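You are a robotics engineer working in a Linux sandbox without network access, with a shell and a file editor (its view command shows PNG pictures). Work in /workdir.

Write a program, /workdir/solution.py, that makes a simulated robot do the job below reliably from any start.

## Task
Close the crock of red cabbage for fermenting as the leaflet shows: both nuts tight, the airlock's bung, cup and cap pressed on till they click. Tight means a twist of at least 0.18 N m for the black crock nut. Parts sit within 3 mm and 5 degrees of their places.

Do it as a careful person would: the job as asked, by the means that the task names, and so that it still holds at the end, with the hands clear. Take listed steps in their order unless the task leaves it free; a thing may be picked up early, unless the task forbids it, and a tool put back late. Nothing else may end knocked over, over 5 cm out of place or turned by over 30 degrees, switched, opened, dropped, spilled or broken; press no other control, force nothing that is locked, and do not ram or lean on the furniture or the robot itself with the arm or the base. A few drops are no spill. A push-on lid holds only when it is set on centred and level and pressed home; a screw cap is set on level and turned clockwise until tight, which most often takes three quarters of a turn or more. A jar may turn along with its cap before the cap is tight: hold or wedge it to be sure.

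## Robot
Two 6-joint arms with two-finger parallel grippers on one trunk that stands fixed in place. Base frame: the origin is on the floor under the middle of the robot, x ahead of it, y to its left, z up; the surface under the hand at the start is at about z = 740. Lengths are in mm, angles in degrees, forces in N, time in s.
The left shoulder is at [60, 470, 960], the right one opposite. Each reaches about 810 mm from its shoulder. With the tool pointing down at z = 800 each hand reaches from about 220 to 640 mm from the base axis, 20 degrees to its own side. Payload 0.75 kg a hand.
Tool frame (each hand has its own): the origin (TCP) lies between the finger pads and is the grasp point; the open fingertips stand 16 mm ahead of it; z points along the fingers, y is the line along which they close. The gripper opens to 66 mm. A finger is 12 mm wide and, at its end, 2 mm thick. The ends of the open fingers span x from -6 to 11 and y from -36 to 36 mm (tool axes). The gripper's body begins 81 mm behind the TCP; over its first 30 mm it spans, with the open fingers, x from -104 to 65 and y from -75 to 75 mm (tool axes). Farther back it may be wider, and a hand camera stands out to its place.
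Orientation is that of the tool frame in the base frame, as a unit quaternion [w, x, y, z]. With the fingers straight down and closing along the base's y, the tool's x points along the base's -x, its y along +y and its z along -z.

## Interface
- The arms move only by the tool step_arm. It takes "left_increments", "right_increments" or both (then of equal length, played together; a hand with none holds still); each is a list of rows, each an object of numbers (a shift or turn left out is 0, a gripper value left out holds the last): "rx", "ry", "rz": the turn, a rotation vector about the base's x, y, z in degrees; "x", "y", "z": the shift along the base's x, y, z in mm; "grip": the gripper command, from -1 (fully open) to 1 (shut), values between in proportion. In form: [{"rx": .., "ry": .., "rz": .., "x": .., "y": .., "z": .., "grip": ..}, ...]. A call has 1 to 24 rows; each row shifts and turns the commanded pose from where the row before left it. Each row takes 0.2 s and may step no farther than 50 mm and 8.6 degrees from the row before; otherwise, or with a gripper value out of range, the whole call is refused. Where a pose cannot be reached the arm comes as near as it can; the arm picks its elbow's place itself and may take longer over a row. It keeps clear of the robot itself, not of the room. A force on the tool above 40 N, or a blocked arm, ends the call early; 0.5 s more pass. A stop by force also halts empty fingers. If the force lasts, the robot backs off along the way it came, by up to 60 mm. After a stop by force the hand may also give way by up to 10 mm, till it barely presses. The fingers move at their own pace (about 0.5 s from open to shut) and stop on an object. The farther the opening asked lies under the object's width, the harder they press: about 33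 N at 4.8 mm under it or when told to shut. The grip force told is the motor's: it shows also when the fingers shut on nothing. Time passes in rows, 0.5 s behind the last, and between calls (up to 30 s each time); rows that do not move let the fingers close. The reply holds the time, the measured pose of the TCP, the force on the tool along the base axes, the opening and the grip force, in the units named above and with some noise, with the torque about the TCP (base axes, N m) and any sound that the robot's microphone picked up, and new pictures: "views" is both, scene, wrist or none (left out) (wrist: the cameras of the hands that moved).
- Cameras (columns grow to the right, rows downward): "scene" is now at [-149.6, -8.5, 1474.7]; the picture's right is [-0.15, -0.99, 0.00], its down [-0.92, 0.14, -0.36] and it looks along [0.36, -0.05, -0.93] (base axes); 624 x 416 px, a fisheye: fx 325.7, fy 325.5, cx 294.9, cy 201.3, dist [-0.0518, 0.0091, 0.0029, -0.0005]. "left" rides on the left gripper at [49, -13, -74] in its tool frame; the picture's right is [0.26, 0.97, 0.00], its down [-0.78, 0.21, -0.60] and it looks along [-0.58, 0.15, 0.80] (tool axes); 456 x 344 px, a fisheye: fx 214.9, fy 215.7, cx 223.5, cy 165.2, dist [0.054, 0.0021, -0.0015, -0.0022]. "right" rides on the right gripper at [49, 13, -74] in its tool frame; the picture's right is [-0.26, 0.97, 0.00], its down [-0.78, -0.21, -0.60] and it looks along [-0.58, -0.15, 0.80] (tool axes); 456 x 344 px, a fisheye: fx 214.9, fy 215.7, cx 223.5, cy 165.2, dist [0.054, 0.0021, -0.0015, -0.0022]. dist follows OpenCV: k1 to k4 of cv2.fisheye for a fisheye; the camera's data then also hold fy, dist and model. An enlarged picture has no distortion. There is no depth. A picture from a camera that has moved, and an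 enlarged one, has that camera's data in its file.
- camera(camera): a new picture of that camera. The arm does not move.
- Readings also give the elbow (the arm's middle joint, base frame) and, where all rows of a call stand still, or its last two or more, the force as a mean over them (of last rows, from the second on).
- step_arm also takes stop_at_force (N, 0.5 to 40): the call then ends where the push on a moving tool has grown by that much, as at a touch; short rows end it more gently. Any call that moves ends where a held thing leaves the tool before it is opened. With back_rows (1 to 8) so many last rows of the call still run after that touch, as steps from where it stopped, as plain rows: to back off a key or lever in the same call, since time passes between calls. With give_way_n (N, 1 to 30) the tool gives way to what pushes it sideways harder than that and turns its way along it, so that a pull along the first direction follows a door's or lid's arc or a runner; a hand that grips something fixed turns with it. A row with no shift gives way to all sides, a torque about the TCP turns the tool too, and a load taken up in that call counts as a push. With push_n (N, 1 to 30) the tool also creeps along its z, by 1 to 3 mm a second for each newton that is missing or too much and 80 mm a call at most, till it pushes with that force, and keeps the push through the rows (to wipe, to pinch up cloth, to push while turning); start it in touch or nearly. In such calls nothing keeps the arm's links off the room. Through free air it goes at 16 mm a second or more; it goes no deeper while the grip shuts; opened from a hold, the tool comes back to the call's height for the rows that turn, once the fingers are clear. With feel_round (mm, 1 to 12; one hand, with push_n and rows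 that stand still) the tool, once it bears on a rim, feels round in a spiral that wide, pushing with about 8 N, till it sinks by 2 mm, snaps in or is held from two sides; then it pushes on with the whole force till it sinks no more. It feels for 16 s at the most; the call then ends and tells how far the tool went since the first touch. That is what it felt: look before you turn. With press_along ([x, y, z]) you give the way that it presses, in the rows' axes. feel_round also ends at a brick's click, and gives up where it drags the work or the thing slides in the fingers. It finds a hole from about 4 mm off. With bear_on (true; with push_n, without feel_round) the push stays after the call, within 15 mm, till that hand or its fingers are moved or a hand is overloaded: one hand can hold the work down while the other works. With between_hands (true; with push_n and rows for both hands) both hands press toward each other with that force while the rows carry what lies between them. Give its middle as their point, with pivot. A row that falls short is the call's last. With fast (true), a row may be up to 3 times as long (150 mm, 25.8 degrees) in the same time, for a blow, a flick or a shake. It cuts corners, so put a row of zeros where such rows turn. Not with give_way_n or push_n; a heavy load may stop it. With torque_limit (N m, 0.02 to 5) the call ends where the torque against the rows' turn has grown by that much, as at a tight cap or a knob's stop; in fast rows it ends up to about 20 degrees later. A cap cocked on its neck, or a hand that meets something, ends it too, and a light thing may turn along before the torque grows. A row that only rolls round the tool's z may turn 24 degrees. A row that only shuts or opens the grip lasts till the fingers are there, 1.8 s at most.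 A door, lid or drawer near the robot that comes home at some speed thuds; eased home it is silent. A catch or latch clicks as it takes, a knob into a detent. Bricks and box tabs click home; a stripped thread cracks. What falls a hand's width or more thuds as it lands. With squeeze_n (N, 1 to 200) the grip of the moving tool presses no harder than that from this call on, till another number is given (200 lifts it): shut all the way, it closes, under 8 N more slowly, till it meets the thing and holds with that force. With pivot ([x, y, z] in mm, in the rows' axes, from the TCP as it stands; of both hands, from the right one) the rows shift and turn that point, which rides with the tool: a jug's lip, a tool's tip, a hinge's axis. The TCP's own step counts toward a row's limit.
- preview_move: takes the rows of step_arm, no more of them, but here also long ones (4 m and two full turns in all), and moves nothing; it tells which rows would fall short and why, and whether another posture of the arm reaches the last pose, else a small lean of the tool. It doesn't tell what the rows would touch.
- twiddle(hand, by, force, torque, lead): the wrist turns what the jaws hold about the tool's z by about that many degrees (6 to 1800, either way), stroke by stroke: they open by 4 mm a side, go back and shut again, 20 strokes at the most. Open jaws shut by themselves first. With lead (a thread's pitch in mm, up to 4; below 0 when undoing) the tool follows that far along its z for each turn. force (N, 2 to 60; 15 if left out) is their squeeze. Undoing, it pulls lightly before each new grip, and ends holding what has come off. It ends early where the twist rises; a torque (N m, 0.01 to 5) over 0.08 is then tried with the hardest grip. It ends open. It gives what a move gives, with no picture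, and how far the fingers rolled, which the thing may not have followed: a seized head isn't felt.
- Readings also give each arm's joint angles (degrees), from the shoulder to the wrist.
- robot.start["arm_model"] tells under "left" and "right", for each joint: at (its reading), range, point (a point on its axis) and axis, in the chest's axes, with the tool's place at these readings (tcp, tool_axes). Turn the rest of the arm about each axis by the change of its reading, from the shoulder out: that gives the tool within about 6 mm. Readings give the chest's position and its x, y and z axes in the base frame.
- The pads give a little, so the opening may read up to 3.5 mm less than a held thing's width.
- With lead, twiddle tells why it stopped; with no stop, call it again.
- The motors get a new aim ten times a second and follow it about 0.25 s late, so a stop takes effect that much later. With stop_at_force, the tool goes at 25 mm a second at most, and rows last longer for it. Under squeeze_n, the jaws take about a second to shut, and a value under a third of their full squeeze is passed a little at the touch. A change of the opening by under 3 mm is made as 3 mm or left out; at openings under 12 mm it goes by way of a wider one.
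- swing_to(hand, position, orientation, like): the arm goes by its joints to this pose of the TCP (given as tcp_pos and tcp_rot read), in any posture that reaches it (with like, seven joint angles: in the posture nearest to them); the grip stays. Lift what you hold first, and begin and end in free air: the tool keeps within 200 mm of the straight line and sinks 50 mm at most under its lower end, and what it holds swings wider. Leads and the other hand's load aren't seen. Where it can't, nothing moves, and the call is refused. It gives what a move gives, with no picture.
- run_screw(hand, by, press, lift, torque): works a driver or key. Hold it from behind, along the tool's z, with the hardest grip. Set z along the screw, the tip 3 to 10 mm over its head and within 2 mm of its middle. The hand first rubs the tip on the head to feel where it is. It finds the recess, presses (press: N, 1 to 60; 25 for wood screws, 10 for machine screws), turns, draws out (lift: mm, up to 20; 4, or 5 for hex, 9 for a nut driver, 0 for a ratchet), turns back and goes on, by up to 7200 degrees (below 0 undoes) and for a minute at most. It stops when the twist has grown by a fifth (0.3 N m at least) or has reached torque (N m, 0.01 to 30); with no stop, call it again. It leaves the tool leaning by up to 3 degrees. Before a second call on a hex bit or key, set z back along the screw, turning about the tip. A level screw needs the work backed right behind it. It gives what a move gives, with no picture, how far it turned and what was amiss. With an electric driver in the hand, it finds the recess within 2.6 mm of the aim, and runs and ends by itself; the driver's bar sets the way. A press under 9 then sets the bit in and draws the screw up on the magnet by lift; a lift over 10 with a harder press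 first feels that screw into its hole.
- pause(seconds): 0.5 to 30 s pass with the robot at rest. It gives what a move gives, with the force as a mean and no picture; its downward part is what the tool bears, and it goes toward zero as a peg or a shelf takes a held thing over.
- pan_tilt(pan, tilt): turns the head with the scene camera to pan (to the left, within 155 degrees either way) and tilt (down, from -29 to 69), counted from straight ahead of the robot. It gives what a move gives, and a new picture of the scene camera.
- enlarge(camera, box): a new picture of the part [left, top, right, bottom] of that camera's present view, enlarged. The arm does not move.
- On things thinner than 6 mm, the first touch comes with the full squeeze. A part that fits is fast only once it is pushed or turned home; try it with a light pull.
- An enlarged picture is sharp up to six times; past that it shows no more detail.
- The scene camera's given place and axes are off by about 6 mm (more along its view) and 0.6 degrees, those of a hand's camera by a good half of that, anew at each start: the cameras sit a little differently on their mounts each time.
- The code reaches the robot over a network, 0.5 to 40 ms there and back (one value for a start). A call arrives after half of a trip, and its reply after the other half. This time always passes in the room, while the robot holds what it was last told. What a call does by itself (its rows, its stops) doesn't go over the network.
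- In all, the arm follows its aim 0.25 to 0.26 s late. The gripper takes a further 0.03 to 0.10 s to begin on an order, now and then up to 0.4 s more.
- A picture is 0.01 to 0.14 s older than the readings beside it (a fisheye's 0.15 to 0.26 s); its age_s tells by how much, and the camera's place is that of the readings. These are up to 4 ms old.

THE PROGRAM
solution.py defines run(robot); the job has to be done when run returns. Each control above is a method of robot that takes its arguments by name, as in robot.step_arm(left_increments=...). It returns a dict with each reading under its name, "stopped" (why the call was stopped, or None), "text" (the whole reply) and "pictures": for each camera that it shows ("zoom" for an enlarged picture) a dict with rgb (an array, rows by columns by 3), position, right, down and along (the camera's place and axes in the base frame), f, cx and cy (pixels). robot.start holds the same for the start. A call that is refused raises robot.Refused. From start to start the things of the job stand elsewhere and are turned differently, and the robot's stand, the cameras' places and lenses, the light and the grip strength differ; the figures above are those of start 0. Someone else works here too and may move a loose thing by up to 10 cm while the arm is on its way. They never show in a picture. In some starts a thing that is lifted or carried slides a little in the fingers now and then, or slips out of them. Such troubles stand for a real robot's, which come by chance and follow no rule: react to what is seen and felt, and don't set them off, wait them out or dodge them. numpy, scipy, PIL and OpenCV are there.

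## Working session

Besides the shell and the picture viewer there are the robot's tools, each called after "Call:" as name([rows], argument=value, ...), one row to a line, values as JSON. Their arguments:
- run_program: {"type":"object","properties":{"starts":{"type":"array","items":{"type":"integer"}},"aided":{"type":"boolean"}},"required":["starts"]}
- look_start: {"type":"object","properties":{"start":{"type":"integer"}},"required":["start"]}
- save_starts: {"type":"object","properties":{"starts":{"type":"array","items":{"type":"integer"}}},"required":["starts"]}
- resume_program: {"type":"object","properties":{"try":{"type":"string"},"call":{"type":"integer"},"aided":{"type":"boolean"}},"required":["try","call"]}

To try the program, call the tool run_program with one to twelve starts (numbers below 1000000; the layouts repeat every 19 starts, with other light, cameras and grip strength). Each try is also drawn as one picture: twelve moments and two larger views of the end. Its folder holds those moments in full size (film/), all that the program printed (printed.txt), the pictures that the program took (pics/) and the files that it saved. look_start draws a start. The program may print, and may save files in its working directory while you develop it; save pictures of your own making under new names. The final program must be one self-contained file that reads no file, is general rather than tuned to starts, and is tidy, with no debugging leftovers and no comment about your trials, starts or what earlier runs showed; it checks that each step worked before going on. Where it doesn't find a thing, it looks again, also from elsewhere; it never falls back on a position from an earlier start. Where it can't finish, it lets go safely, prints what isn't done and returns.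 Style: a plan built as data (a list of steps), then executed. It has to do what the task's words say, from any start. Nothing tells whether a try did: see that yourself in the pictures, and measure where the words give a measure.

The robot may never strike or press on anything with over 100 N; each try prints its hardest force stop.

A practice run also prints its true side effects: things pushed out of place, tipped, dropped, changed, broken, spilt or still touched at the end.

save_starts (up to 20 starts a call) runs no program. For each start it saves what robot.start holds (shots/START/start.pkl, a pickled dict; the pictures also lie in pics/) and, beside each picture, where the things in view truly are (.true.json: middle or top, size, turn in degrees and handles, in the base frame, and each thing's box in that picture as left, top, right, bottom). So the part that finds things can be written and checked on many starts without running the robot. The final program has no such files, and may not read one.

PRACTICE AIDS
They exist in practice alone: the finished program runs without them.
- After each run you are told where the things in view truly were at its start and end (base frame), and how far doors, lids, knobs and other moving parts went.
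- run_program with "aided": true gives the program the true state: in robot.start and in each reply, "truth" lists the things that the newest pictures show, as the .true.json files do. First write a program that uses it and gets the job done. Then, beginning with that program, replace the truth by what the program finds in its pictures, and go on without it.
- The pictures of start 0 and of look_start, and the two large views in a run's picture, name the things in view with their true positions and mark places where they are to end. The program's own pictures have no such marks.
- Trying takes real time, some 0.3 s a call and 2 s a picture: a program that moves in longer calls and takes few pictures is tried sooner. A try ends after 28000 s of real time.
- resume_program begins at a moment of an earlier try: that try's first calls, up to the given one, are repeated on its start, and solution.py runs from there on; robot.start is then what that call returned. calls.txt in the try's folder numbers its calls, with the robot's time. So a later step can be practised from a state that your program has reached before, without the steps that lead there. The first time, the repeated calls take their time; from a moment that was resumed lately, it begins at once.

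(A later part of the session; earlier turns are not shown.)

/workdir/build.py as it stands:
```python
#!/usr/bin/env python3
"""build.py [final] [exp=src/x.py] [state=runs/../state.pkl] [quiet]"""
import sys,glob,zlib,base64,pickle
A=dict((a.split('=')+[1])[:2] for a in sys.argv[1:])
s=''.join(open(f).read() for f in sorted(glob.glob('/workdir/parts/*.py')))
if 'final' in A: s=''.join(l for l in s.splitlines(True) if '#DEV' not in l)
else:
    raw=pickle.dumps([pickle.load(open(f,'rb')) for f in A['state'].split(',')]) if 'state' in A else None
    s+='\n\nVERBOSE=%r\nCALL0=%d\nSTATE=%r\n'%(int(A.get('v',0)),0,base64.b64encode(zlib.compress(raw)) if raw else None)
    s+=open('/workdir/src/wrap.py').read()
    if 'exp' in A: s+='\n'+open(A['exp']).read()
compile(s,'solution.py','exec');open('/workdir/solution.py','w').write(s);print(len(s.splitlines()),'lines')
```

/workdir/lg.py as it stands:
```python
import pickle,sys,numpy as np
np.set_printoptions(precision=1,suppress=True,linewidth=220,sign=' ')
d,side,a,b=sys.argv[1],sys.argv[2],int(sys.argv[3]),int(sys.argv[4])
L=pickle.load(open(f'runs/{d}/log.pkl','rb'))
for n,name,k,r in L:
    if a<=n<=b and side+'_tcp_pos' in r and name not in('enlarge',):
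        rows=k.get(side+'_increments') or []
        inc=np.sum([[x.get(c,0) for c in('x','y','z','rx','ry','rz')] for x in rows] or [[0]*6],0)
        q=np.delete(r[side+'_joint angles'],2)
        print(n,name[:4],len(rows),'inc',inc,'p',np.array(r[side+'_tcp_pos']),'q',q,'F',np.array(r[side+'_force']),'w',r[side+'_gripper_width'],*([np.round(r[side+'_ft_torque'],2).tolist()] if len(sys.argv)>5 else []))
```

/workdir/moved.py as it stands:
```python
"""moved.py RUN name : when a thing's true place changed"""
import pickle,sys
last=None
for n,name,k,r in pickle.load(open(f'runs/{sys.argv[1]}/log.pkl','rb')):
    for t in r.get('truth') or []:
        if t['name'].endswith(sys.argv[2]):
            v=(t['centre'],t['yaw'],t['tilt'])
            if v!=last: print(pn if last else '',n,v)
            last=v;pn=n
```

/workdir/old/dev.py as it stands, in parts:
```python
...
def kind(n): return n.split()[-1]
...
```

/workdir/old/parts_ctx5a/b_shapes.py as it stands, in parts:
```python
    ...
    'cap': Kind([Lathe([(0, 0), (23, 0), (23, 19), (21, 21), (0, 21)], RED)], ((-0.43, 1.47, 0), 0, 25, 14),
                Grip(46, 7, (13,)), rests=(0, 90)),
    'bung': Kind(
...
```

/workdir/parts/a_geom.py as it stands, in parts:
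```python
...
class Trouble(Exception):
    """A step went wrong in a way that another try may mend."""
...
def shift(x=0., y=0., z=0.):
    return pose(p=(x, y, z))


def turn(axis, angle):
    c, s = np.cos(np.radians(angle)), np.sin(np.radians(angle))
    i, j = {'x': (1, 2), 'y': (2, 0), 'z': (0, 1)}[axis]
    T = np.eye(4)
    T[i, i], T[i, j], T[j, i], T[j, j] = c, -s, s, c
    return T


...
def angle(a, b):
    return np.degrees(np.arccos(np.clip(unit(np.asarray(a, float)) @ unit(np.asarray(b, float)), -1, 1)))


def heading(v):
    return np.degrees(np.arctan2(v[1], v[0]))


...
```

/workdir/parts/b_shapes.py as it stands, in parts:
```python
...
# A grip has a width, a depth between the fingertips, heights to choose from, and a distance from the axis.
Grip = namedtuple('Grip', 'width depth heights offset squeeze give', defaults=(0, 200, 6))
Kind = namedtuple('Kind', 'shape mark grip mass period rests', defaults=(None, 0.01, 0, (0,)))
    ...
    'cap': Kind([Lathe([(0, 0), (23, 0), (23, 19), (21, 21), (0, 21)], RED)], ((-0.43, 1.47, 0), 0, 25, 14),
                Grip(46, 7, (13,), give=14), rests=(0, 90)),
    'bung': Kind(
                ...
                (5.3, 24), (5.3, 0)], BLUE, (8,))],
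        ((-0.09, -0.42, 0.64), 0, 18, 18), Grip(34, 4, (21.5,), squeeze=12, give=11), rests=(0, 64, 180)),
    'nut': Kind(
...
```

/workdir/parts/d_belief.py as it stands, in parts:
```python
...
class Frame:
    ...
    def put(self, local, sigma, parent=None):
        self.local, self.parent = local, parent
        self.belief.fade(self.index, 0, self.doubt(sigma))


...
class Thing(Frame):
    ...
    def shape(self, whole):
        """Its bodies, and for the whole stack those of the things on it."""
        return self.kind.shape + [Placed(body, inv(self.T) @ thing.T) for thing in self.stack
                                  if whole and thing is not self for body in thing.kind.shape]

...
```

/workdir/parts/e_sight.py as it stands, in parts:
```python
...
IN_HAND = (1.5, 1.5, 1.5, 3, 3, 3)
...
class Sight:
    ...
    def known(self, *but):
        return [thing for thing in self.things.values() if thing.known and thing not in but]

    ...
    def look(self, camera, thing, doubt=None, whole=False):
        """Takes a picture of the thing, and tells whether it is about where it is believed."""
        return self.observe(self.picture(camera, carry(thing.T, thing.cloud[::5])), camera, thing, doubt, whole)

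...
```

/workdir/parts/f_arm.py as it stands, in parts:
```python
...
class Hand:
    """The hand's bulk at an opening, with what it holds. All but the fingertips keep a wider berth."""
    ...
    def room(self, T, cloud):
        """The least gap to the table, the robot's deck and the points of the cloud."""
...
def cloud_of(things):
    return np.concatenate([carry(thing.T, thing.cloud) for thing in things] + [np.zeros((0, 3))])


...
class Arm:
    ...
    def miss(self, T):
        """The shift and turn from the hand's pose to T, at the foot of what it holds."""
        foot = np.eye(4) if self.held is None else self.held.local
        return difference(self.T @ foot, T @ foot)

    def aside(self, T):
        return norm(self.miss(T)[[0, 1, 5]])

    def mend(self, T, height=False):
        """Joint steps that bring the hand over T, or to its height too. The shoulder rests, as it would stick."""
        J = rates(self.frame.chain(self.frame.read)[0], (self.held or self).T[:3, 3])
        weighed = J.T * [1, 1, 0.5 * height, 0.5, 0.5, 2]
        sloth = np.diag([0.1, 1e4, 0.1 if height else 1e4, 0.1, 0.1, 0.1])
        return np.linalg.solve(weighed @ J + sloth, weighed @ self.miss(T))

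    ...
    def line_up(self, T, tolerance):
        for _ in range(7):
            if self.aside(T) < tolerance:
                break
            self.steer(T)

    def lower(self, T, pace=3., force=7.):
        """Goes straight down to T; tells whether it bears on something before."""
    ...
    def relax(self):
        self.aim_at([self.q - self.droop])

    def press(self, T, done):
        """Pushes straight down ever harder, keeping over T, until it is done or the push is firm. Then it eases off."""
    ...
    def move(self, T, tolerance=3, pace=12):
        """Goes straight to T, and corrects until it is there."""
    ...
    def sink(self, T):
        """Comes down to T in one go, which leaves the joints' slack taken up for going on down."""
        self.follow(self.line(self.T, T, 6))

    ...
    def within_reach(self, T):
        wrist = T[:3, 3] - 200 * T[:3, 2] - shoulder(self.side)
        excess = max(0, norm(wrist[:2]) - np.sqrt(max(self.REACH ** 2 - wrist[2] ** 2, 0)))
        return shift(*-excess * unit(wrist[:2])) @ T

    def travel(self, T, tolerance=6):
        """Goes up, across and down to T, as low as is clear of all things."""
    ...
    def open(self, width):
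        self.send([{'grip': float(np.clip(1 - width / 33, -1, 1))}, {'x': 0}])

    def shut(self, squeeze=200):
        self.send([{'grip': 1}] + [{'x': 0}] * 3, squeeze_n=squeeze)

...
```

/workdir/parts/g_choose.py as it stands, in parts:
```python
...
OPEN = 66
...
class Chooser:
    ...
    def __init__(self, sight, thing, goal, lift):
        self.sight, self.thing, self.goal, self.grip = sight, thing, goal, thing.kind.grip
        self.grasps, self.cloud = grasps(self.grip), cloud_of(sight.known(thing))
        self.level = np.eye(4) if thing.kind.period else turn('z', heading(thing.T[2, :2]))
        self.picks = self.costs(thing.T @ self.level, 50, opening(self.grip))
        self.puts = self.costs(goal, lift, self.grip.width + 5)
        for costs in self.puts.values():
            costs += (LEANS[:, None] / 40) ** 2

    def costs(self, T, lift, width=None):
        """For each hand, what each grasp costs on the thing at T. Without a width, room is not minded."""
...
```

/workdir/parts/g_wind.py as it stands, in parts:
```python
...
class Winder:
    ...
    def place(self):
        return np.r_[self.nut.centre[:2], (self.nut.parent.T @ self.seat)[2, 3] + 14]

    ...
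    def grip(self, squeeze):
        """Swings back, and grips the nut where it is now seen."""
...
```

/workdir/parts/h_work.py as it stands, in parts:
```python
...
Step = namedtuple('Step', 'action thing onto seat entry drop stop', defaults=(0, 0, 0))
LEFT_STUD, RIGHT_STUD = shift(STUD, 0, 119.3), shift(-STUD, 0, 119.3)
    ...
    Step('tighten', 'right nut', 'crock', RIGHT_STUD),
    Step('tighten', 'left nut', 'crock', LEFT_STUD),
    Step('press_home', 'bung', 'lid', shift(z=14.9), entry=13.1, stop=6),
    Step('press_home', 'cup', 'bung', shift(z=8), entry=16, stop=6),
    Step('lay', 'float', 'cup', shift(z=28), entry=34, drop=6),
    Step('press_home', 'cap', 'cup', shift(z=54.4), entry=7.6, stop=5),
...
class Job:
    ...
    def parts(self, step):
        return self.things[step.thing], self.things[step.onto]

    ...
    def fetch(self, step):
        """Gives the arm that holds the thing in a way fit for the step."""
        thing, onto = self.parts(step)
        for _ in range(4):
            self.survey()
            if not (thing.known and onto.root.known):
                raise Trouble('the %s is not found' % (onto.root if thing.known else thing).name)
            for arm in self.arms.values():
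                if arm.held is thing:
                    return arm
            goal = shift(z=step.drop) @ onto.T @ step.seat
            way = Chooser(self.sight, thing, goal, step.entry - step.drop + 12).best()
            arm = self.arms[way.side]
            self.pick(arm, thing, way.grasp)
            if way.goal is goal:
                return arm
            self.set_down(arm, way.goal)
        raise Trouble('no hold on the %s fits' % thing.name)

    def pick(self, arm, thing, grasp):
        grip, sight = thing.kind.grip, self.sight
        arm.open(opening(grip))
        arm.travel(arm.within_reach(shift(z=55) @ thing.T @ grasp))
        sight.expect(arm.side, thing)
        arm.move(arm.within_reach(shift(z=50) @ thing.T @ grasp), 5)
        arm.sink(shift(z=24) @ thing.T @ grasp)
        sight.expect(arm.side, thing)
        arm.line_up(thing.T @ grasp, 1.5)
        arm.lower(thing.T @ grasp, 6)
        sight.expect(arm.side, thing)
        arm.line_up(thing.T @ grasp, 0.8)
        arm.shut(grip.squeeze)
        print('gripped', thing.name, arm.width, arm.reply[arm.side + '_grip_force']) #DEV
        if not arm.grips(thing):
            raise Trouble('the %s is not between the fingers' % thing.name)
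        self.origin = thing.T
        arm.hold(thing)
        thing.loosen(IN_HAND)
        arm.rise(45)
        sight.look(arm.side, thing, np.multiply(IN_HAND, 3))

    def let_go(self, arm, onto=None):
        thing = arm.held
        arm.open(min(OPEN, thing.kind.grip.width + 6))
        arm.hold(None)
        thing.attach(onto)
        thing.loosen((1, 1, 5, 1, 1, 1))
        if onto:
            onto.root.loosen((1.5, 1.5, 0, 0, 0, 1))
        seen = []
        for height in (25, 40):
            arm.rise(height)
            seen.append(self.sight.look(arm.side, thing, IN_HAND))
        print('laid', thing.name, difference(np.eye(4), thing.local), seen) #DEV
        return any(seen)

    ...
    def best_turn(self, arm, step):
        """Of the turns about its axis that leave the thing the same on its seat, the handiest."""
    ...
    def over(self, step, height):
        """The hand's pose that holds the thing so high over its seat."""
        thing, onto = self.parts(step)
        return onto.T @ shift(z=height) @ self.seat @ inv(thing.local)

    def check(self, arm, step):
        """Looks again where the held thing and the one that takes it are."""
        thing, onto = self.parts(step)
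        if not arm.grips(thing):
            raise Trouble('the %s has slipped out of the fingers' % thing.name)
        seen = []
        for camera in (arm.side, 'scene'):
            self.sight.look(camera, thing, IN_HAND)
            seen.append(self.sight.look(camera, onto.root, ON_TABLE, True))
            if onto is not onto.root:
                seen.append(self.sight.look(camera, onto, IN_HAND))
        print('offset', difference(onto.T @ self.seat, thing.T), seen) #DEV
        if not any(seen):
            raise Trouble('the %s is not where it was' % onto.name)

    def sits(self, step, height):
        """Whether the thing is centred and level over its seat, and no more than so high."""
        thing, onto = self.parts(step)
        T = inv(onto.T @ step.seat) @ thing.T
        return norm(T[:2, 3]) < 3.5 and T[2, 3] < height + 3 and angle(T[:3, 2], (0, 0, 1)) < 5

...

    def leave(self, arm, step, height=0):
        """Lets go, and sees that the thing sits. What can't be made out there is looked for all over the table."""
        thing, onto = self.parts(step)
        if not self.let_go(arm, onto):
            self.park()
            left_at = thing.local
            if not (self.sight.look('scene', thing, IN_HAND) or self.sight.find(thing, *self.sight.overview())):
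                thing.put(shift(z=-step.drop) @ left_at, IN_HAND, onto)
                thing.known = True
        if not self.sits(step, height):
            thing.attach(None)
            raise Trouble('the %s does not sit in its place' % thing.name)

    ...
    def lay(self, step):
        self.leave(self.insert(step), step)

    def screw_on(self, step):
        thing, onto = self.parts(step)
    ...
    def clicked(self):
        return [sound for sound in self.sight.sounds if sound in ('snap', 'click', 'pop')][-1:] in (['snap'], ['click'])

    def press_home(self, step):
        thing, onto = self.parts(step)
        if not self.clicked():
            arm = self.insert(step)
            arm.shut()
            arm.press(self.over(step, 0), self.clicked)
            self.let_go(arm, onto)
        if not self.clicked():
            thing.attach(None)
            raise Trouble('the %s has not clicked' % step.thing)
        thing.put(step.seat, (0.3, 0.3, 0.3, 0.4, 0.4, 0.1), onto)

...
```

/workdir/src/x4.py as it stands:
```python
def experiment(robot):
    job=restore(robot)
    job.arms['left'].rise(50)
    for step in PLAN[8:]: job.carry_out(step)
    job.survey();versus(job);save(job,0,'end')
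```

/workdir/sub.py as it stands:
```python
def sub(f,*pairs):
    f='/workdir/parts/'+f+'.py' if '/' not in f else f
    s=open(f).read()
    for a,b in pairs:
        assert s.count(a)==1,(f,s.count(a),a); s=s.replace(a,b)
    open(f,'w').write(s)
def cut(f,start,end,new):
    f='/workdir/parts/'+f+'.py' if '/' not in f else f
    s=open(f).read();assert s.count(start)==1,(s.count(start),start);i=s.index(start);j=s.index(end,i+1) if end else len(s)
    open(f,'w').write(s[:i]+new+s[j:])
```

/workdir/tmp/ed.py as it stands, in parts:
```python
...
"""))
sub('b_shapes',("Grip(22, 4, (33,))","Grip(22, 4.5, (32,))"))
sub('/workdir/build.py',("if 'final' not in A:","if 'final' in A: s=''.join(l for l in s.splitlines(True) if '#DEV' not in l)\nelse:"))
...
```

View /workdir/tmp/m.jpg

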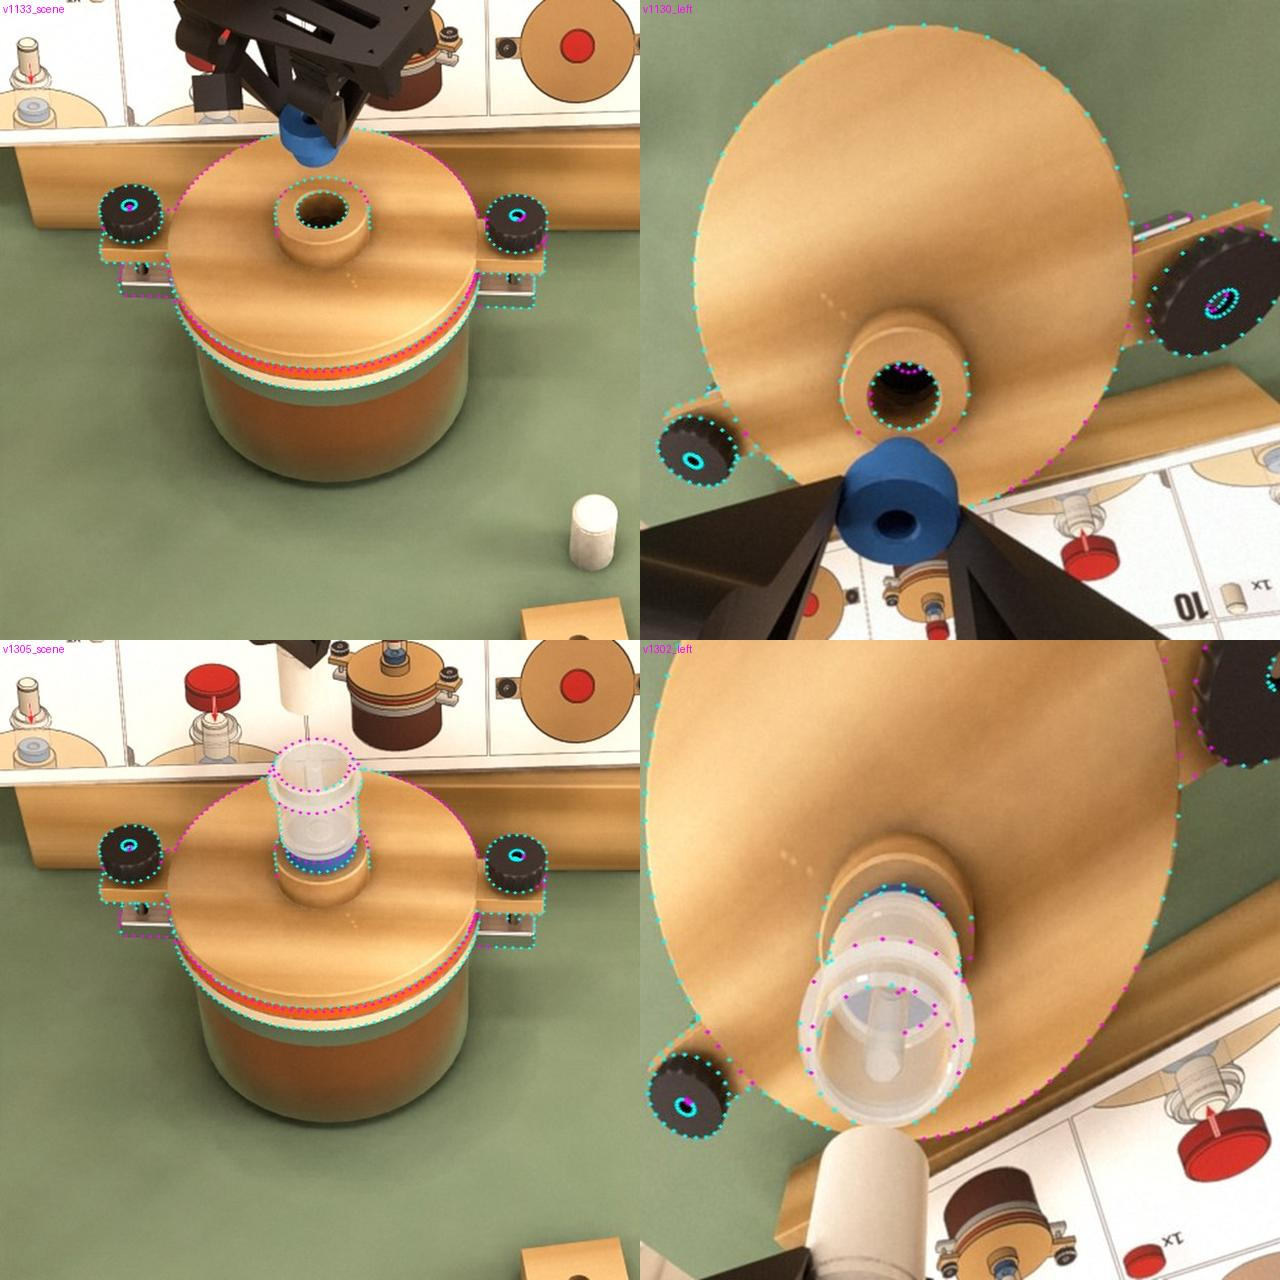

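Call:
resume_program(try="029_start3", call=1086, aided=true)

```text
start 3: the program ran to its end; ended at 1945 s after 575 calls; force stops 0; side effects: kraut bung on the floor; kraut cup on the floor; kraut float on the floor; kraut cap is still touched; picture: runs/033_start3/film.png
truly, at the start (base frame, mm): red cabbage crock middle [475.0, 70.0, 806.0], turned -90.0 degrees; cabbage press middle [298.0, 314.0, 761.0], turned -91.0 degrees; crock weight middle [321.0, 197.0, 752.0], turned -70.0 degrees; crock gasket middle [502.0, 302.0, 744.0], turned 51.0 degrees; crock lid middle [513.0, -156.0, 754.0], turned 2.0 degrees; airlock float middle [362.0, -68.0, 759.0], turned 119.0 degrees; black crock nut middle [286.0, 86.0, 749.0], turned -68.0 degrees; black crock nut middle [357.0, 27.0, 749.0], turned -15.0 degrees; airlock bung middle [345.0, 99.0, 752.0], turned -121.0 degrees; airlock cup middle [282.0, -151.0, 760.0], turned 141.0 degrees; airlock cap middle [316.0, -211.0, 750.0], turned -20.0 degrees; airlock holder middle [297.0, -58.0, 750.0], turned -82.0 degrees; fermenting crock leaflet middle [677.0, 80.0, 943.0], turned -90.0 degrees
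truly, at the end (base frame, mm): red cabbage crock middle [471.0, 66.0, 806.0], turned -92.0 degrees; cabbage press middle [471.0, 67.0, 816.0], turned -77.0 degrees; crock weight middle [470.0, 68.0, 812.0], turned 18.0 degrees; crock gasket middle [471.0, 66.0, 844.0], turned -8.0 degrees; crock lid middle [472.0, 67.0, 863.0], turned 88.0 degrees; airlock float middle [-369.0, 1155.0, 11.0], turned -127.0 degrees; black crock nut middle [469.0, -29.0, 868.0], turned 136.0 degrees; black crock nut middle [474.0, 161.0, 868.0], turned -70.0 degrees; airlock bung middle [-404.0, 1114.0, 17.0], turned 90.0 degrees; airlock cup middle [-431.0, 1116.0, 20.0], turned -118.0 degrees; airlock cap middle [471.0, 68.0, 978.0], turned -94.0 degrees; fermenting crock leaflet middle [685.0, 88.0, 943.0], turned -87.0 degrees; airlock holder middle [297.0, -58.0, 750.0], turned -82.0 degrees; light switch rocker middle [784.0, -150.0, 1193.0], turned to 7.0 degrees (shut -7.0, open 7.0)
truly, parts that move: light switch rocker turns from -7 (shut) to 7 (open) degrees: 7 at the start, 7 to 7 on the way, 7 at the end
er 
>> 1596 set_down right
   v1612 right cap:0.83(0.8,0.9)
laid cap [ 329.97 -204.06  740.74   -1.51   -0.87   -1.42] [np.True_, np.True_]
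   v1614 right cap:0.86(0.6,0.5)
>> 1614 survey 
   v1618 scene cro:0.46(0.3,0.0) cap:0.83(1.9,0.0) hol:0.78(0.8,0.0)
   vs truth: crock [6, 3, 1] t0/0; gasket [7, 3, 3] t1/0; lid [4, 2, 1] t0/0; float [844, -1080, 909] t5/90; nut [4, 2, 1] t0/0; nut [6, 3, -1] t1/0; bung [880, -1045, 860] t1/85; cup [906, -1045, 885] t3/85; cap [5, 2, 1] t2/0
>> 1618 pick right cap
   v1623 right cap:0.86(0.5,0.1)
   v1626 right cap:0.82(0.3,0.2)
gripped cap 44.9 31.8
   v1631 right cap:0.70(0.8,0.5)
   v1635 right cap:0.54(1.4,1.4)
   vs truth: cap [5, 2, 1] t1/0 @[326.0, -205.0, 794.0] [784.0, 805.0]
>> 1640 check right cap
   v1641 right cap:0.72(0.2,0.3)
   v1642 right cro:0.31
   v1643 right cup:0.03
   v1644 scene cap:0.00
   v1645 scene cro:0.38
offset [-2.99  2.28 43.19 -0.74  0.34  0.09] [np.False_, np.False_, np.False_, np.False_]
   v1646 scene cup:0.00
   vs truth: cup [906, -1045, 885] t3/85 @[-431.0, 1116.0, 20.0] [-9.0, 48.0]; cap [6, 3, 1] t4/4 @[465.0, 72.0, 981.0] [968.0, 994.0]
Trouble: the cup is not where it was
>> 1646 recover 
>> 1648 survey 
   v1652 scene cro:0.46(0.3,0.0) hol:0.78(0.8,0.0)
   vs truth: crock [6, 3, 1] t0/0; gasket [7, 3, 3] t1/0; lid [4, 2, 1] t0/0; float [844, -1080, 909] t5/90; nut [4, 2, 1] t0/0; nut [6, 3, -1] t1/0; bung [880, -1045, 860] t1/85; cup [906, -1045, 885] t3/85; cap [6, 2, 2] t30/29
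>> 1655 check right cap
   v1656 right cap:0.71(4.8,0.5)
   v1657 right cro:0.27
   v1658 right cup:0.04
   v1659 scene cap:0.00
   v1660 scene cro:0.37
offset [ 2.49 -2.43 41.35 -0.89  0.47 -0.76] [np.False_, np.False_, np.False_, np.False_]
   v1661 scene cup:0.01
   vs truth: cup [906, -1045, 885] t3/85 @[-431.0, 1116.0, 20.0] [-9.0, 48.0]; cap [6, 2, 2] t4/4 @[471.0, 68.0, 978.0] [966.0, 991.0]
Trouble: the cup is not where it was
Traceback (most recent call last):
  File "solution.py", line 1775, in run
    try: (experiment if 'experiment' in globals() else _run)(spy)
         ~~~~~~~~~~~~~~~~~~~~~~~~~~~~~~~~~~~~~~~~~~~~~~~~~~~^^^^^
  File "solution.py", line 1782, in experiment
    for step in PLAN[8:]: job.carry_out(step)
                          ~~~~~~~~~~~~~^^^^^^
  File "solution.py", line 1736, in new
    try: return old(self, *a, **k)
                ~~~^^^^^^^^^^^^^^^
  File "solution.py", line 1622, in carry_out
    raise Trouble('too many tries')
<run_path>.Trouble: too many tries
```

```bash
cd /workdir && grep -n -v "^   v1" runs/033_start3/printed.txt | cut -c1-200 | sed -n 55,125p; python3 moved.py 033_start3 cup | tail -12
```

```text
113:   vs truth: lid [4, 2, 1] t0/0 @[472.0, 67.0, 863.0] [849.0, 877.0]; bung [4, 3, 1] t0/1 @[471.0, 67.0, 896.0] [884.0, 908.0]
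114:>> 1262 check left bung
120:offset [ 0.45 -0.05  5.53 -0.28 -0.16  0.07] [np.True_, np.True_, np.True_, np.True_]
122:   vs truth: lid [4, 2, 1] t0/0 @[472.0, 67.0, 863.0] [849.0, 877.0]; bung [5, 2, 0] t0/1 @[472.0, 67.0, 882.0] [870.0, 895.0]
123:  press 1270 [ 0.5  -0.01  5.36 -0.28  0.    0.18] [4.1, -4.5, 4.1] 32.8
124:  press 1271 [ 0.66 -0.02  5.46 -0.31 -0.11  0.19] [-1.7, 1.7, 3.9] 32.8
125:  press 1272 [ 0.6  -0.01  5.56 -0.28  0.    0.17] [-6.8, 9.1, 2.4] 32.8
126:  press 1273 [ 0.76  0.03  5.53 -0.2  -0.14  0.19] [-6.1, 8.2, 6.3] 32.8
127:  press 1274 [ 0.71  0.14  5.43 -0.15 -0.04  0.08] [-5.3, 5.8, 10.2] 32.8
128:  press 1275 [ 0.65  0.15  5.03 -0.12  0.09  0.1 ] [-2.1, 2.7, 14.0] 32.8
129:  press 1276 [ 0.55  0.2   4.6  -0.01  0.06  0.12] [-2.7, 4.6, 14.2] 32.8
130:  press 1277 [ 0.57  0.26  4.27  0.11  0.01 -0.01] [-3.9, 4.1, 15.8] 32.8
131:  press 1278 [ 0.51  0.41  4.04  0.25  0.08 -0.01] [3.4, -1.1, 21.2] 32.8
132:   [1279 step_arm] heard: snap
133:  press 1279 [ 0.22  0.49  1.5   0.43  0.27 -0.  ] [5.7, -2.3, 23.1] 32.8
134:   [1282 step_arm] stopped in row 3 (left hand): the held thing left the tool; the commanded pose is now the measured one
135:Trouble: the left arm was stopped: stopped in row 3 (left hand): the held thing left the tool; the commanded pose is now the measured one
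136:>> 1282 recover 
137:>> 1286 carry_out cup
138:>> 1286 survey 
140:   vs truth: crock [6, 3, 1] t0/0; gasket [7, 3, 3] t1/0; lid [4, 2, 1] t0/0; float [6, 1, 0] t0/0; nut [4, 2, 1] t0/0; nut [6, 3, -1] t1/0; bung [4, 2, -1] t0/1; cup [6, 1, -1] t80/85; cap [5, 0,
141:>> 1290 pick right cup
144:gripped cup 36.7 32.0
147:   vs truth: cup [8, 1, 0] t82/84 @[279.0, -152.0, 801.0] [772.0, 830.0]
148:>> 1315 check right cup
154:offset [-0.67 -0.7  52.69 -0.98  0.87 -0.16] [np.True_, np.True_, np.True_, False]
156:   vs truth: bung [5, 2, -1] t0/1 @[472.0, 67.0, 878.0] [866.0, 890.0]; cup [4, 3, -3] t1/3 @[472.0, 66.0, 959.0] [926.0, 991.0]
157:>> 1322 check right cup
163:offset [-0.93  0.75 30.22 -0.56 -0.06 -0.46] [np.True_, np.True_, np.True_, False]
165:   vs truth: bung [5, 2, -1] t0/1 @[472.0, 67.0, 878.0] [866.0, 890.0]; cup [5, 2, -2] t0/2 @[471.0, 68.0, 936.0] [904.0, 968.0]
166:>> 1331 check right cup
172:offset [-1.5   2.11 22.4  -0.58  0.09 -0.32] [np.True_, np.True_, np.True_, False]
174:   vs truth: bung [5, 2, -1] t0/1 @[472.0, 67.0, 878.0] [866.0, 890.0]; cup [5, 2, -2] t0/2 @[470.0, 69.0, 928.0] [896.0, 960.0]
175:>> 1357 check right cup
181:offset [ 0.96  1.12 -0.19 -0.86 -0.34 -0.56] [np.True_, np.True_, np.True_, False]
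183:   vs truth: bung [5, 2, -1] t0/1 @[472.0, 67.0, 878.0] [865.0, 890.0]; cup [5, 2, -2] t1/2 @[472.0, 68.0, 906.0] [874.0, 938.0]
184:  press 1365 [ 2.16 -0.29  0.18 -0.54  0.18 -0.69] [-4.1, -11.0, 5.2] 36.7
185:  press 1366 [ 2.06 -0.46 -0.13 -0.28  0.38 -0.91] [-2.7, -9.8, 7.8] 36.7
186:  press 1367 [ 2.06 -0.36 -0.23 -0.28  0.38 -0.9 ] [0.5, -0.7, 9.3] 36.7
187:  press 1368 [ 1.99 -0.45 -0.21 -0.15  0.65 -0.92] [2.0, -0.2, 12.4] 36.7
188:  press 1369 [ 1.8  -0.83 -0.22 -0.31  0.63 -0.89] [0.8, -1.7, 15.3] 36.7
189:   [1370 step_arm] heard: snap
190:  press 1370 [ 1.92 -1.54 -1.64 -0.37  0.93 -1.05] [1.3, -1.3, 20.1] 36.7
192:laid cup [ -0.62  -0.96   6.38  -1.92   0.1  -71.01] [np.True_, np.True_]
194:>> 1379 carry_out float
195:>> 1379 survey 
197:   vs truth: crock [6, 4, 1] t0/0; gasket [7, 3, 3] t1/0; lid [4, 2, 1] t0/0; float [6, 1, 0] t0/0; nut [4, 2, 1] t0/0; nut [6, 3, -1] t1/0; bung [5, 2, -1] t0/4; cup [6, 0, -1] t0/4; cap [6, 0, 1
198:>> 1383 pick left float
201:gripped float 20.7 31.8
204:   vs truth: float [5, 2, 1] t2/0 @[361.0, -67.0, 795.0] [776.0, 814.0]
205:>> 1405 check left float
211:offset [-1.74 -2.13 80.13  2.28  1.09 -0.41] [np.True_, np.True_, np.False_, np.True_]
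213:   vs truth: float [5, 2, 1] t1/1 @[469.0, 67.0, 999.0] [979.0, 1018.0]; cup [6, 2, -1] t3/4 @[470.0, 69.0, 905.0] [872.0, 938.0]
214:>> 1412 check left float
220:offset [-2.32  3.81 55.79  0.11  0.27  0.32] [np.True_, np.True_, np.True_, np.True_]
222:   vs truth: float [6, 2, 2] t3/2 @[468.0, 73.0, 974.0] [954.0, 994.0]; cup [6, 2, -1] t3/4 @[470.0, 69.0, 905.0] [872.0, 938.0]
223:>> 1429 check left float
229:offset [-2.05  3.08 39.65 -0.13 -0.44  0.06] [np.True_, np.True_, np.True_, np.True_]
231:   vs truth: float [6, 3, 2] t4/2 @[468.0, 72.0, 958.0] [938.0, 977.0]; cup [6, 2, 0] t3/4 @[470.0, 69.0, 905.0] [872.0, 938.0]
232:>> 1457 check left float
238:offset [-1.61  1.9   5.28 -1.33 -1.13  0.08] [np.True_, np.True_, np.True_, np.True_]
240:   vs truth: float [6, 3, 2] t5/4 @[468.0, 71.0, 924.0] [904.0, 944.0]; cup [6, 2, 0] t3/4 @[470.0, 69.0, 905.0] [872.0, 938.0]
241:>> 1463 leave left float
242:   MOVED bung [471.0, 68.0, 878.0] -> [471.0, 66.0, 906.0] between 1464 and 1465
243:   MOVED cup [471.0, 70.0, 905.0] -> [473.0, 68.0, 933.0] between 1464 and 1465
244:   [1465 step_arm] heard: pop
245:   MOVED bung [471.0, 66.0, 906.0] -> [470.0, 64.0, 949.0] between 1466 and 1467
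246:   MOVED cup [473.0, 68.0, 933.0] -> [472.0, 66.0, 976.0] between 1466 and 1467
248:laid float [  3.1   -0.59  33.39  -1.71   0.08 -59.98] [np.False_, np.False_]
249:   MOVED bung [470.0, 63.0, 950.0] -> [250.0, 483.0, 1007.0] between 1469 and 1470
250:   MOVED cup [472.0, 66.0, 977.0] -> [257.0, 485.0, 1033.0] between 1469 and 1470
1371 1372 ([472.0, 67.0, 904.0], 7.0, 1)
1374 1375 ([470.0, 68.0, 905.0], 7.0, 3)
1375 1376 ([470.0, 69.0, 905.0], 7.0, 4)
1463 1464 ([471.0, 70.0, 905.0], 7.0, 5)
1464 1465 ([473.0, 68.0, 933.0], 0.0, 6)
1466 1467 ([472.0, 66.0, 976.0], 0.0, 7)
1468 1469 ([472.0, 66.0, 977.0], 0.0, 7)
1469 1470 ([257.0, 485.0, 1033.0], 22.0, 16)
1470 1471 ([257.0, 485.0, 1033.0], 21.0, 15)
1476 1477 ([257.0, 485.0, 1032.0], 21.0, 15)
1478 1479 ([-428.0, 1086.0, 34.0], 97.0, 106)
1479 1480 ([-431.0, 1116.0, 20.0], -118.0, 85)
```

```bash
cd /workdir && sed -n 14,112p runs/033_start3/printed.txt | cut -c1-170 | grep -v "scene\|left lid\|left cro"; python3 lg.py 033_start3 left 1279 1286 | cut -c1-170; python3 lg.py 033_start3 right 1369 1378 | cut -c1-170;  python3 lg.py 033_start3 left 1455 1468 | cut -c1-170; cd runs/033_start3; ls v13[6-7]* v14[5-6]*
```

```text
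   vs truth: crock [5, 3, 1] t0/0; gasket [7, 3, 3] t1/0; lid [4, 2, 0] t0/0; float [6, 1, 0] t0/0; nut [4, 2, 0] t0/0; nut [6, 3, -1] t1/0; bung [4, 3, 0] t0/0; cup [6, 
>> 1107 pick left bung
   v1112 left bun:0.93(0.7,0.4)
   v1115 left bun:0.92(1.0,0.3)
gripped bung 30.8 9.7
   v1122 left bun:0.90(0.6,0.3)
   v1129 left bun:0.42(4.7,2.8)
   vs truth: bung [4, 2, -2] t3/0 @[283.0, 144.0, 799.0] [786.0, 811.0]
>> 1132 check left bung
   v1133 left bun:0.41
offset [-0.11  3.28 49.27  0.27  0.6   0.01] [np.True_, np.True_, np.False_, np.True_]
   vs truth: lid [5, 2, 1] t0/0 @[472.0, 67.0, 863.0] [849.0, 877.0]; bung [6, 2, 1] t1/3 @[471.0, 70.0, 925.0] [912.0, 938.0]
>> 1139 check left bung
   v1140 left bun:0.41
offset [-1.39  1.27 27.76  0.46  0.56  0.12] [np.True_, np.True_, np.True_, np.True_]
   vs truth: lid [5, 2, 1] t0/0 @[472.0, 67.0, 863.0] [849.0, 877.0]; bung [5, 2, 1] t1/3 @[470.0, 68.0, 903.0] [890.0, 916.0]
>> 1148 check left bung
   v1149 left bun:0.70(0.5,0.9)
offset [-0.7   0.53 20.69  1.09  0.3   0.13] [np.True_, np.True_, np.True_, np.True_]
   vs truth: lid [5, 2, 1] t0/0 @[472.0, 67.0, 863.0] [849.0, 877.0]; bung [6, 2, 1] t1/3 @[470.0, 67.0, 896.0] [884.0, 909.0]
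>> 1170 check left bung
   v1171 left bun:0.79(2.0,4.3)
offset [ 1.01 -0.76  4.85  3.62  1.83 -0.41] [np.True_, np.True_, np.True_, np.True_]
   vs truth: lid [5, 2, 1] t0/0 @[472.0, 67.0, 863.0] [849.0, 877.0]; bung [6, 2, -1] t4/6 @[472.0, 66.0, 882.0] [868.0, 896.0]
  press 1178 [ 1.3  -0.98  4.56  3.41  1.93 -0.44] [5.0, -4.2, 11.4] 32.4
  press 1179 [ 1.09 -0.95  4.74  3.51  2.13 -0.47] [-6.7, 8.0, 3.6] 32.4
  press 1180 [ 1.11 -0.84  4.78  3.33  2.36 -0.26] [-3.9, 4.6, 7.7] 32.4
  press 1181 [ 1.19 -0.84  4.72  3.12  2.48 -0.13] [-2.1, 2.8, 9.1] 32.4
  press 1182 [ 1.08 -0.79  4.75  3.01  2.54 -0.04] [-3.0, 3.3, 12.3] 32.4
  press 1183 [ 1.17 -0.69  4.84  3.01  2.56  0.02] [-2.4, 3.9, 14.2] 32.4
  press 1184 [ 1.06 -0.65  4.78  2.91  2.83 -0.09] [-3.7, 3.3, 14.7] 32.4
  press 1185 [ 1.06 -0.55  4.68  2.91  2.83 -0.08] [6.5, -6.7, 21.8] 32.4
  press 1186 [ 1.06 -0.55  4.38  2.91  2.83 -0.08] [1.9, -2.8, 21.5] 32.4
  press 1187 [ 0.98 -0.26  3.13  3.13  2.94 -0.34] [1.2, -1.4, 23.6] 32.4
  press 1188 [ 0.49  0.04  1.33  3.15  3.18 -0.46] [-0.1, 0.5, 23.8] 32.8
  press 1189 [ 0.19  0.58 -0.05  3.46  3.3  -0.4 ] [3.6, -5.1, 30.5] 32.4
  press 1190 [ 0.2   0.57 -0.05  3.46  3.28 -0.45] [4.8, -4.5, 33.9] 32.4
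  press 1191 [ 0.19  0.57  0.05  3.46  3.3  -0.4 ] [2.0, -3.5, 37.2] 32.4
   v1195 left bun:0.91(3.8,1.1)
laid bung [ -0.04  -0.16  18.56   3.27  -2.63 -40.42] [np.True_, np.True_]
Trouble: the bung has not clicked
>> 1197 recover 
   v1197 left bun:0.92(0.4,0.1)
>> 1200 survey 
   vs truth: crock [6, 3, 1] t0/0; gasket [7, 3, 3] t1/0; lid [4, 2, 1] t0/0; float [6, 1, 0] t0/0; nut [4, 2, 1] t0/0; nut [6, 3, -1] t1/0; bung [5, 2, 0] t4/5; cup [6, 
>> 1204 pick left bung
   v1209 left bun:0.92(0.4,0.2)
   v1212 left bun:0.91(0.6,0.1)
gripped bung 33.5 10.0
   v1220 left bun:0.91(1.1,0.3)
   v1227 left bun:0.74(3.8,8.0)
   vs truth: bung [5, 3, 0] t4/3 @[472.0, 66.0, 920.0] [907.0, 933.0]
>> 1229 check left bung
   v1230 left bun:0.70(0.4,0.2)
offset [-1.16  1.91 52.24 -0.07  0.04 -0.01] [np.True_, np.True_, np.True_, np.True_]
   vs truth: lid [4, 2, 1] t0/0 @[472.0, 67.0, 863.0] [849.0, 877.0]; bung [5, 3, 1] t0/1 @[470.0, 68.0, 928.0] [916.0, 940.0]
>> 1236 check left bung
   v1237 left bun:0.67(0.4,0.2)
offset [-1.45  0.32 31.43  0.13  0.16  0.16] [np.True_, np.True_, np.True_, np.True_]
   vs truth: lid [4, 2, 1] t0/0 @[472.0, 67.0, 863.0] [849.0, 877.0]; bung [5, 2, 1] t0/1 @[470.0, 67.0, 907.0] [895.0, 919.0]
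>> 1245 check left bung
   v1246 left bun:0.68(0.4,0.1)
offset [-1.09  0.38 20.47  0.35  0.29 -0.17] [np.True_, np.True_, np.True_, np.True_]
1279 step 1 inc [-1.4  1.  -5.2  0.5  0.5  0. ] p [ 473.5   70.2  893.5] q [46.  40.6 61.2 -6.1 66.5 12.4] F [ 5.7 -2.3 23.1] w 32.8
1280 step 3 inc [12.7 -9.5 48.9 -4.4 -4.9  0.1] p [ 473.3   69.9  893. ] q [46.  40.4 61.7 -6.1 65.9 12.4] F [ 4.9 -6.4  1.8] w 32.8
1281 step 2 inc [ 0  0  0  0  0  0] p [ 473.1   70.2  892.8] q [46.  40.3 61.9 -6.2 65.8 12.4] F [ 7.3 -9.   4.3] w 41.0
1282 step 6 inc [ 0.1 -0.  36.7 -1.1 -1.2 -0. ] p [ 472.8   70.7  898.5] q [46.  39.8 61.8 -6.2 66.3 12.5] F [-1.3  2.2  0.8] w 39.8
1283 step 2 inc [ 0  0  0  0  0  0] p [ 472.8   70.6  898.6] q [46.  39.8 61.8 -6.2 66.3 12.5] F [-2.4  1.6  0.1] w 49.5
1284 step 9 inc [ 2.  -2.3 79.5 -2.5 -2.3  0.4] p [ 476.9   66.2  957.9] q [46.1 38.3 53.2 -6.1 74.8 11.7] F [-0.1 -0.3 -5.1] w 49.5
1285 step 4 inc [-3.8  4.5 -9.4  1.1  1.1  0.4] p [ 473.9   68.9  956.1] q [46.1 37.8 54.3 -6.  74.9 12.2] F [ 7.6 -8.3  0. ] w 49.5
1286 step 0 inc [ 0  0  0  0  0  0] p [ 473.7   69.   956.2] q [46.1 37.8 54.3 -6.  74.9 12.2] F [ 7.8 -7.4  0.1] w 49.5
1369 step 1 inc [-1.6 -0.9 -8.5 -0.6  0.8 -0. ] p [ 468.3   67.7  907.5] q [ 64.7  49.5  67.6 -89.8  44.4 -72.8] F [ 0.8 -1.7 15.3] w 36.7
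1370 step 1 inc [-1.6 -1.  -8.4 -0.5  0.8 -0. ] p [ 468.6   67.   906.1] q [ 64.7  49.5  67.6 -89.3  44.4 -73.1] F [ 1.3 -1.3 20.1] w 36.7
1371 step 3 inc [ 9.8  3.8 50.6  2.9 -4.2 -0.1] p [ 468.2   67.2  905.9] q [ 64.8  49.6  67.6 -89.6  44.5 -72.7] F [-0.1 -2.9  1.1] w 36.7
1372 step 2 inc [ 0  0  0  0  0  0] p [ 467.8   67.5  906.3] q [ 64.8  49.6  67.6 -89.6  44.6 -72.8] F [-1.7 -5.3  1.4] w 43.7
1373 step 6 inc [ 0.  -0.9 37.2  0.9 -0.5 -0.1] p [ 466.6   67.2  918.2] q [ 64.8  48.   67.5 -86.9  44.3 -76.9] F [ 0.2 -0.8 -5.3] w 43.7
1375 step 8 inc [-2.  -1.3 39.  -0.1  0.1 -0.3] p [ 463.4   67.6  923.1] q [ 65.1  47.5  65.8 -80.6  45.  -83.8] F [  2.4   4.4 -16.4] w 43.3
1376 step 7 inc [ 0.6 -3.1 34.2  1.7 -2.2 -0.2] p [ 466.4   67.   993.9] q [ 65.1  42.1  65.2 -82.2  46.  -84.8] F [ 4.3  7.1 -3.2] w 43.7
1377 step 7 inc [  0.2   2.9 -36.8  -2.    2.3   0.1] p [ 466.    67.3  986.3] q [ 65.1  42.6  65.1 -81.5  46.  -84.2] F [-4.  -9.   1.3] w 43.7
1378 step 6 inc [ -0.2   1.  -29.3  -2.3   1.2   0.3] p [ 465.    68.5  962.6] q [ 65.1  44.4  65.6 -81.6  45.3 -84.1] F [ 0.5  1.8  2.8] w 43.7
1455 step 1 inc [-0.7 -0.3 -2.6  0.1  0.1 -0.1] p [ 471.    75.3  957.5] q [ 47.8  29.   71.6 -13.3  57.3  29.7] F [-0.5 -0.3  2.4] w 20.7
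1456 step 1 inc [-0.8 -0.4 -2.6  0.1  0.1 -0.1] p [ 470.5   75.4  953.8] q [ 47.8  29.1  72.2 -13.4  56.6  29.9] F [ 0.9 -0.9  4. ] w 20.7
1457 step 1 inc [-0.6 -0.4 -2.6  0.   0.  -0.1] p [ 468.9   75.7  949.6] q [ 47.9  29.1  73.  -13.6  56.   30.2] F [ 2.7 -2.5  3.2] w 20.7
1464 step 2 inc [ 0  0  0  0  0  0] p [ 470.5   76.9  949.3] q [ 47.8  29.1  73.  -14.   56.   30.2] F [-3.3  7.2  2. ] w 28.1
1465 step 6 inc [ 3.3  1.9 53.8 -1.8 -2.2  0.3] p [ 473.3   76.3  977.4] q [ 47.6  28.5  68.7 -13.2  60.5  28.8] F [-0.4  1.1 -5.2] w 27.7
1467 step 8 inc [-1.8  1.4 43.3 -0.4 -0.1  0.1] p [  471.9    75.2  1020.8] q [ 47.8  27.5  62.1 -12.4  67.5  27.5] F [ 0.4 -0.2 -5.4] w 27.7
v1360_right.jpg
v1361_scene.jpg
v1362_scene.jpg
v1363_scene.jpg
v1374_right.jpg
v1379_right.jpg
v1458_left.jpg
v1459_left.jpg
v1460_left.jpg
v1461_scene.jpg
v1462_scene.jpg
v1463_scene.jpg
v1466_left.jpg
v1468_left.jpg
```

```bash
cd /workdir && cat > tmp/e.py <<'E'
from sub import *
sub('b_shapes',("Grip(34, 4, (21.5,), squeeze=12, give=11)","Grip(34, 4, (21.5,), give=12)"),("Grip(46, 7, (13,), give=14)","Grip(46, 7, (13,))"),
 ("'width depth heights offset squeeze give', defaults=(0, 200, 6)","'width depth heights offset give', defaults=(0, 6)"))
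sub('f_arm',("""    def mend(self""","""    def askew(self, T):
        return norm(self.miss(T)[3:5])

    def mend(self"""))
sub('h_work',("entry=34, drop=6","entry=34, drop=13"),("arm.shut(grip.squeeze)","arm.shut()"),
("        sight.look(arm.side, thing, np.multiply(IN_HAND, 3))\n","        self.see_held(arm, arm.side, np.multiply(IN_HAND, 3))\n"),
("            self.sight.look(camera, thing, IN_HAND)\n","            self.see_held(arm, camera, IN_HAND)\n"),
("""    def let_go(self, arm, onto=None):
        thing = arm.held
        arm.open(min(OPEN, thing.kind.grip.width + 6))
""","""    def see_held(self, arm, camera, doubt):
        \"\"\"Looks how the thing lies in the fingers, unless it is squashed out of shape.\"\"\"
        if arm.width > arm.held.kind.grip.width - 3.5 or arm.held.kind.grip.offset:
            self.sight.look(camera, arm.held, doubt)

    def let_go(self, arm, onto=None):
        \"\"\"Opens as wide as there is room for, and draws the hand up. Tells whether the thing is seen to stay.\"\"\"
        thing = arm.held
        cloud, width = cloud_of(self.sight.known(thing)), thing.kind.grip.width
        arm.open(min(OPEN, width + next((more for more in (28, 20, 14, 10)
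                                         if Hand(min(OPEN, width + more)).room(arm.T, cloud) > 2), 7)))
"""),
("    Step('tighten', 'left nut', 'crock', LEFT_STUD),\n","    Step('tighten', 'left nut', 'crock', LEFT_STUD),\n    Step('tighten', 'right nut', 'crock', RIGHT_STUD),\n"),
("            arm.shut()\n            arm.press(","            arm.press("),
("""        self.leave(self.insert(step), step)

""","""        thing, onto = self.parts(step)
        self.leave(self.insert(step), step)
        level = shift(*thing.local[:2, 3]) @ step.seat @ turn('z', heading(thing.local[:2, 0]))
        thing.put(level, (0.7, 0.7, 0.3, 0.3, 0.3, 0.5), onto)

"""))
cut('h_work','    def sits(','    def leave(','''    def sits(self, step, height, tilt=5):
        """Whether the thing is centred and level over its seat, and no more than so high."""
        thing, onto = self.parts(step)
        T = inv(onto.T @ step.seat) @ thing.T
        return norm(T[:2, 3]) < 3.5 and T[2, 3] < height + 3 and angle(T[:3, 2], (0, 0, 1)) < tilt

    def insert(self, step, tilt=5):
        """Fetches the thing and lowers it into its place. Gives the arm, which still holds it."""
        arm = self.fetch(step)
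        self.seat = step.seat @ self.best_turn(arm, step)
        arm.travel(arm.within_reach(self.over(step, step.entry + 40)))
        for tries in range(5):
            self.check(arm, step)
            if arm.aside(self.over(step, 0)) > 4:
                arm.move(arm.within_reach(self.over(step, step.entry + 40)), 4)
            arm.sink(self.over(step, step.entry + 18))
            self.check(arm, step)
            arm.line_up(self.over(step, 0), 1.5)
            arm.lower(self.over(step, step.entry + 7))
            self.check(arm, step)
            if arm.askew(self.over(step, 0)) < tilt / 2 + tries / 2:
                arm.line_up(self.over(step, 0), 0.5)
                if arm.lower(self.over(step, step.drop or -6), 2.5):
                    arm.relax()
                self.check(arm, step)
                if self.clicked() or self.sits(step, step.drop + step.stop, tilt):
                    return arm
            arm.move(arm.within_reach(self.over(step, step.entry + 40)), 4)
        raise Trouble('the %s does not go into its place' % step.thing)

''')
sub('h_work',("            arm = self.insert(step)\n            arm.press(","            arm = self.insert(step, 3.5)\n            arm.press("))
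sub('g_choose',("self.costs(goal, lift, self.grip.width + 5)","self.costs(goal, lift, self.grip.width + 7)"))
E
./py tmp/e.py; python3 build.py exp=src/x4.py state=runs/029_start3/state_1086_carry_out.pkl v=1; sed -i 's/PLAN\[8:\]/PLAN[9:]/' src/x4.py;  python3 build.py exp=src/x4.py state=runs/029_start3/state_1086_carry_out.pkl v=1
```

```text
1798 lines
1798 lines
```

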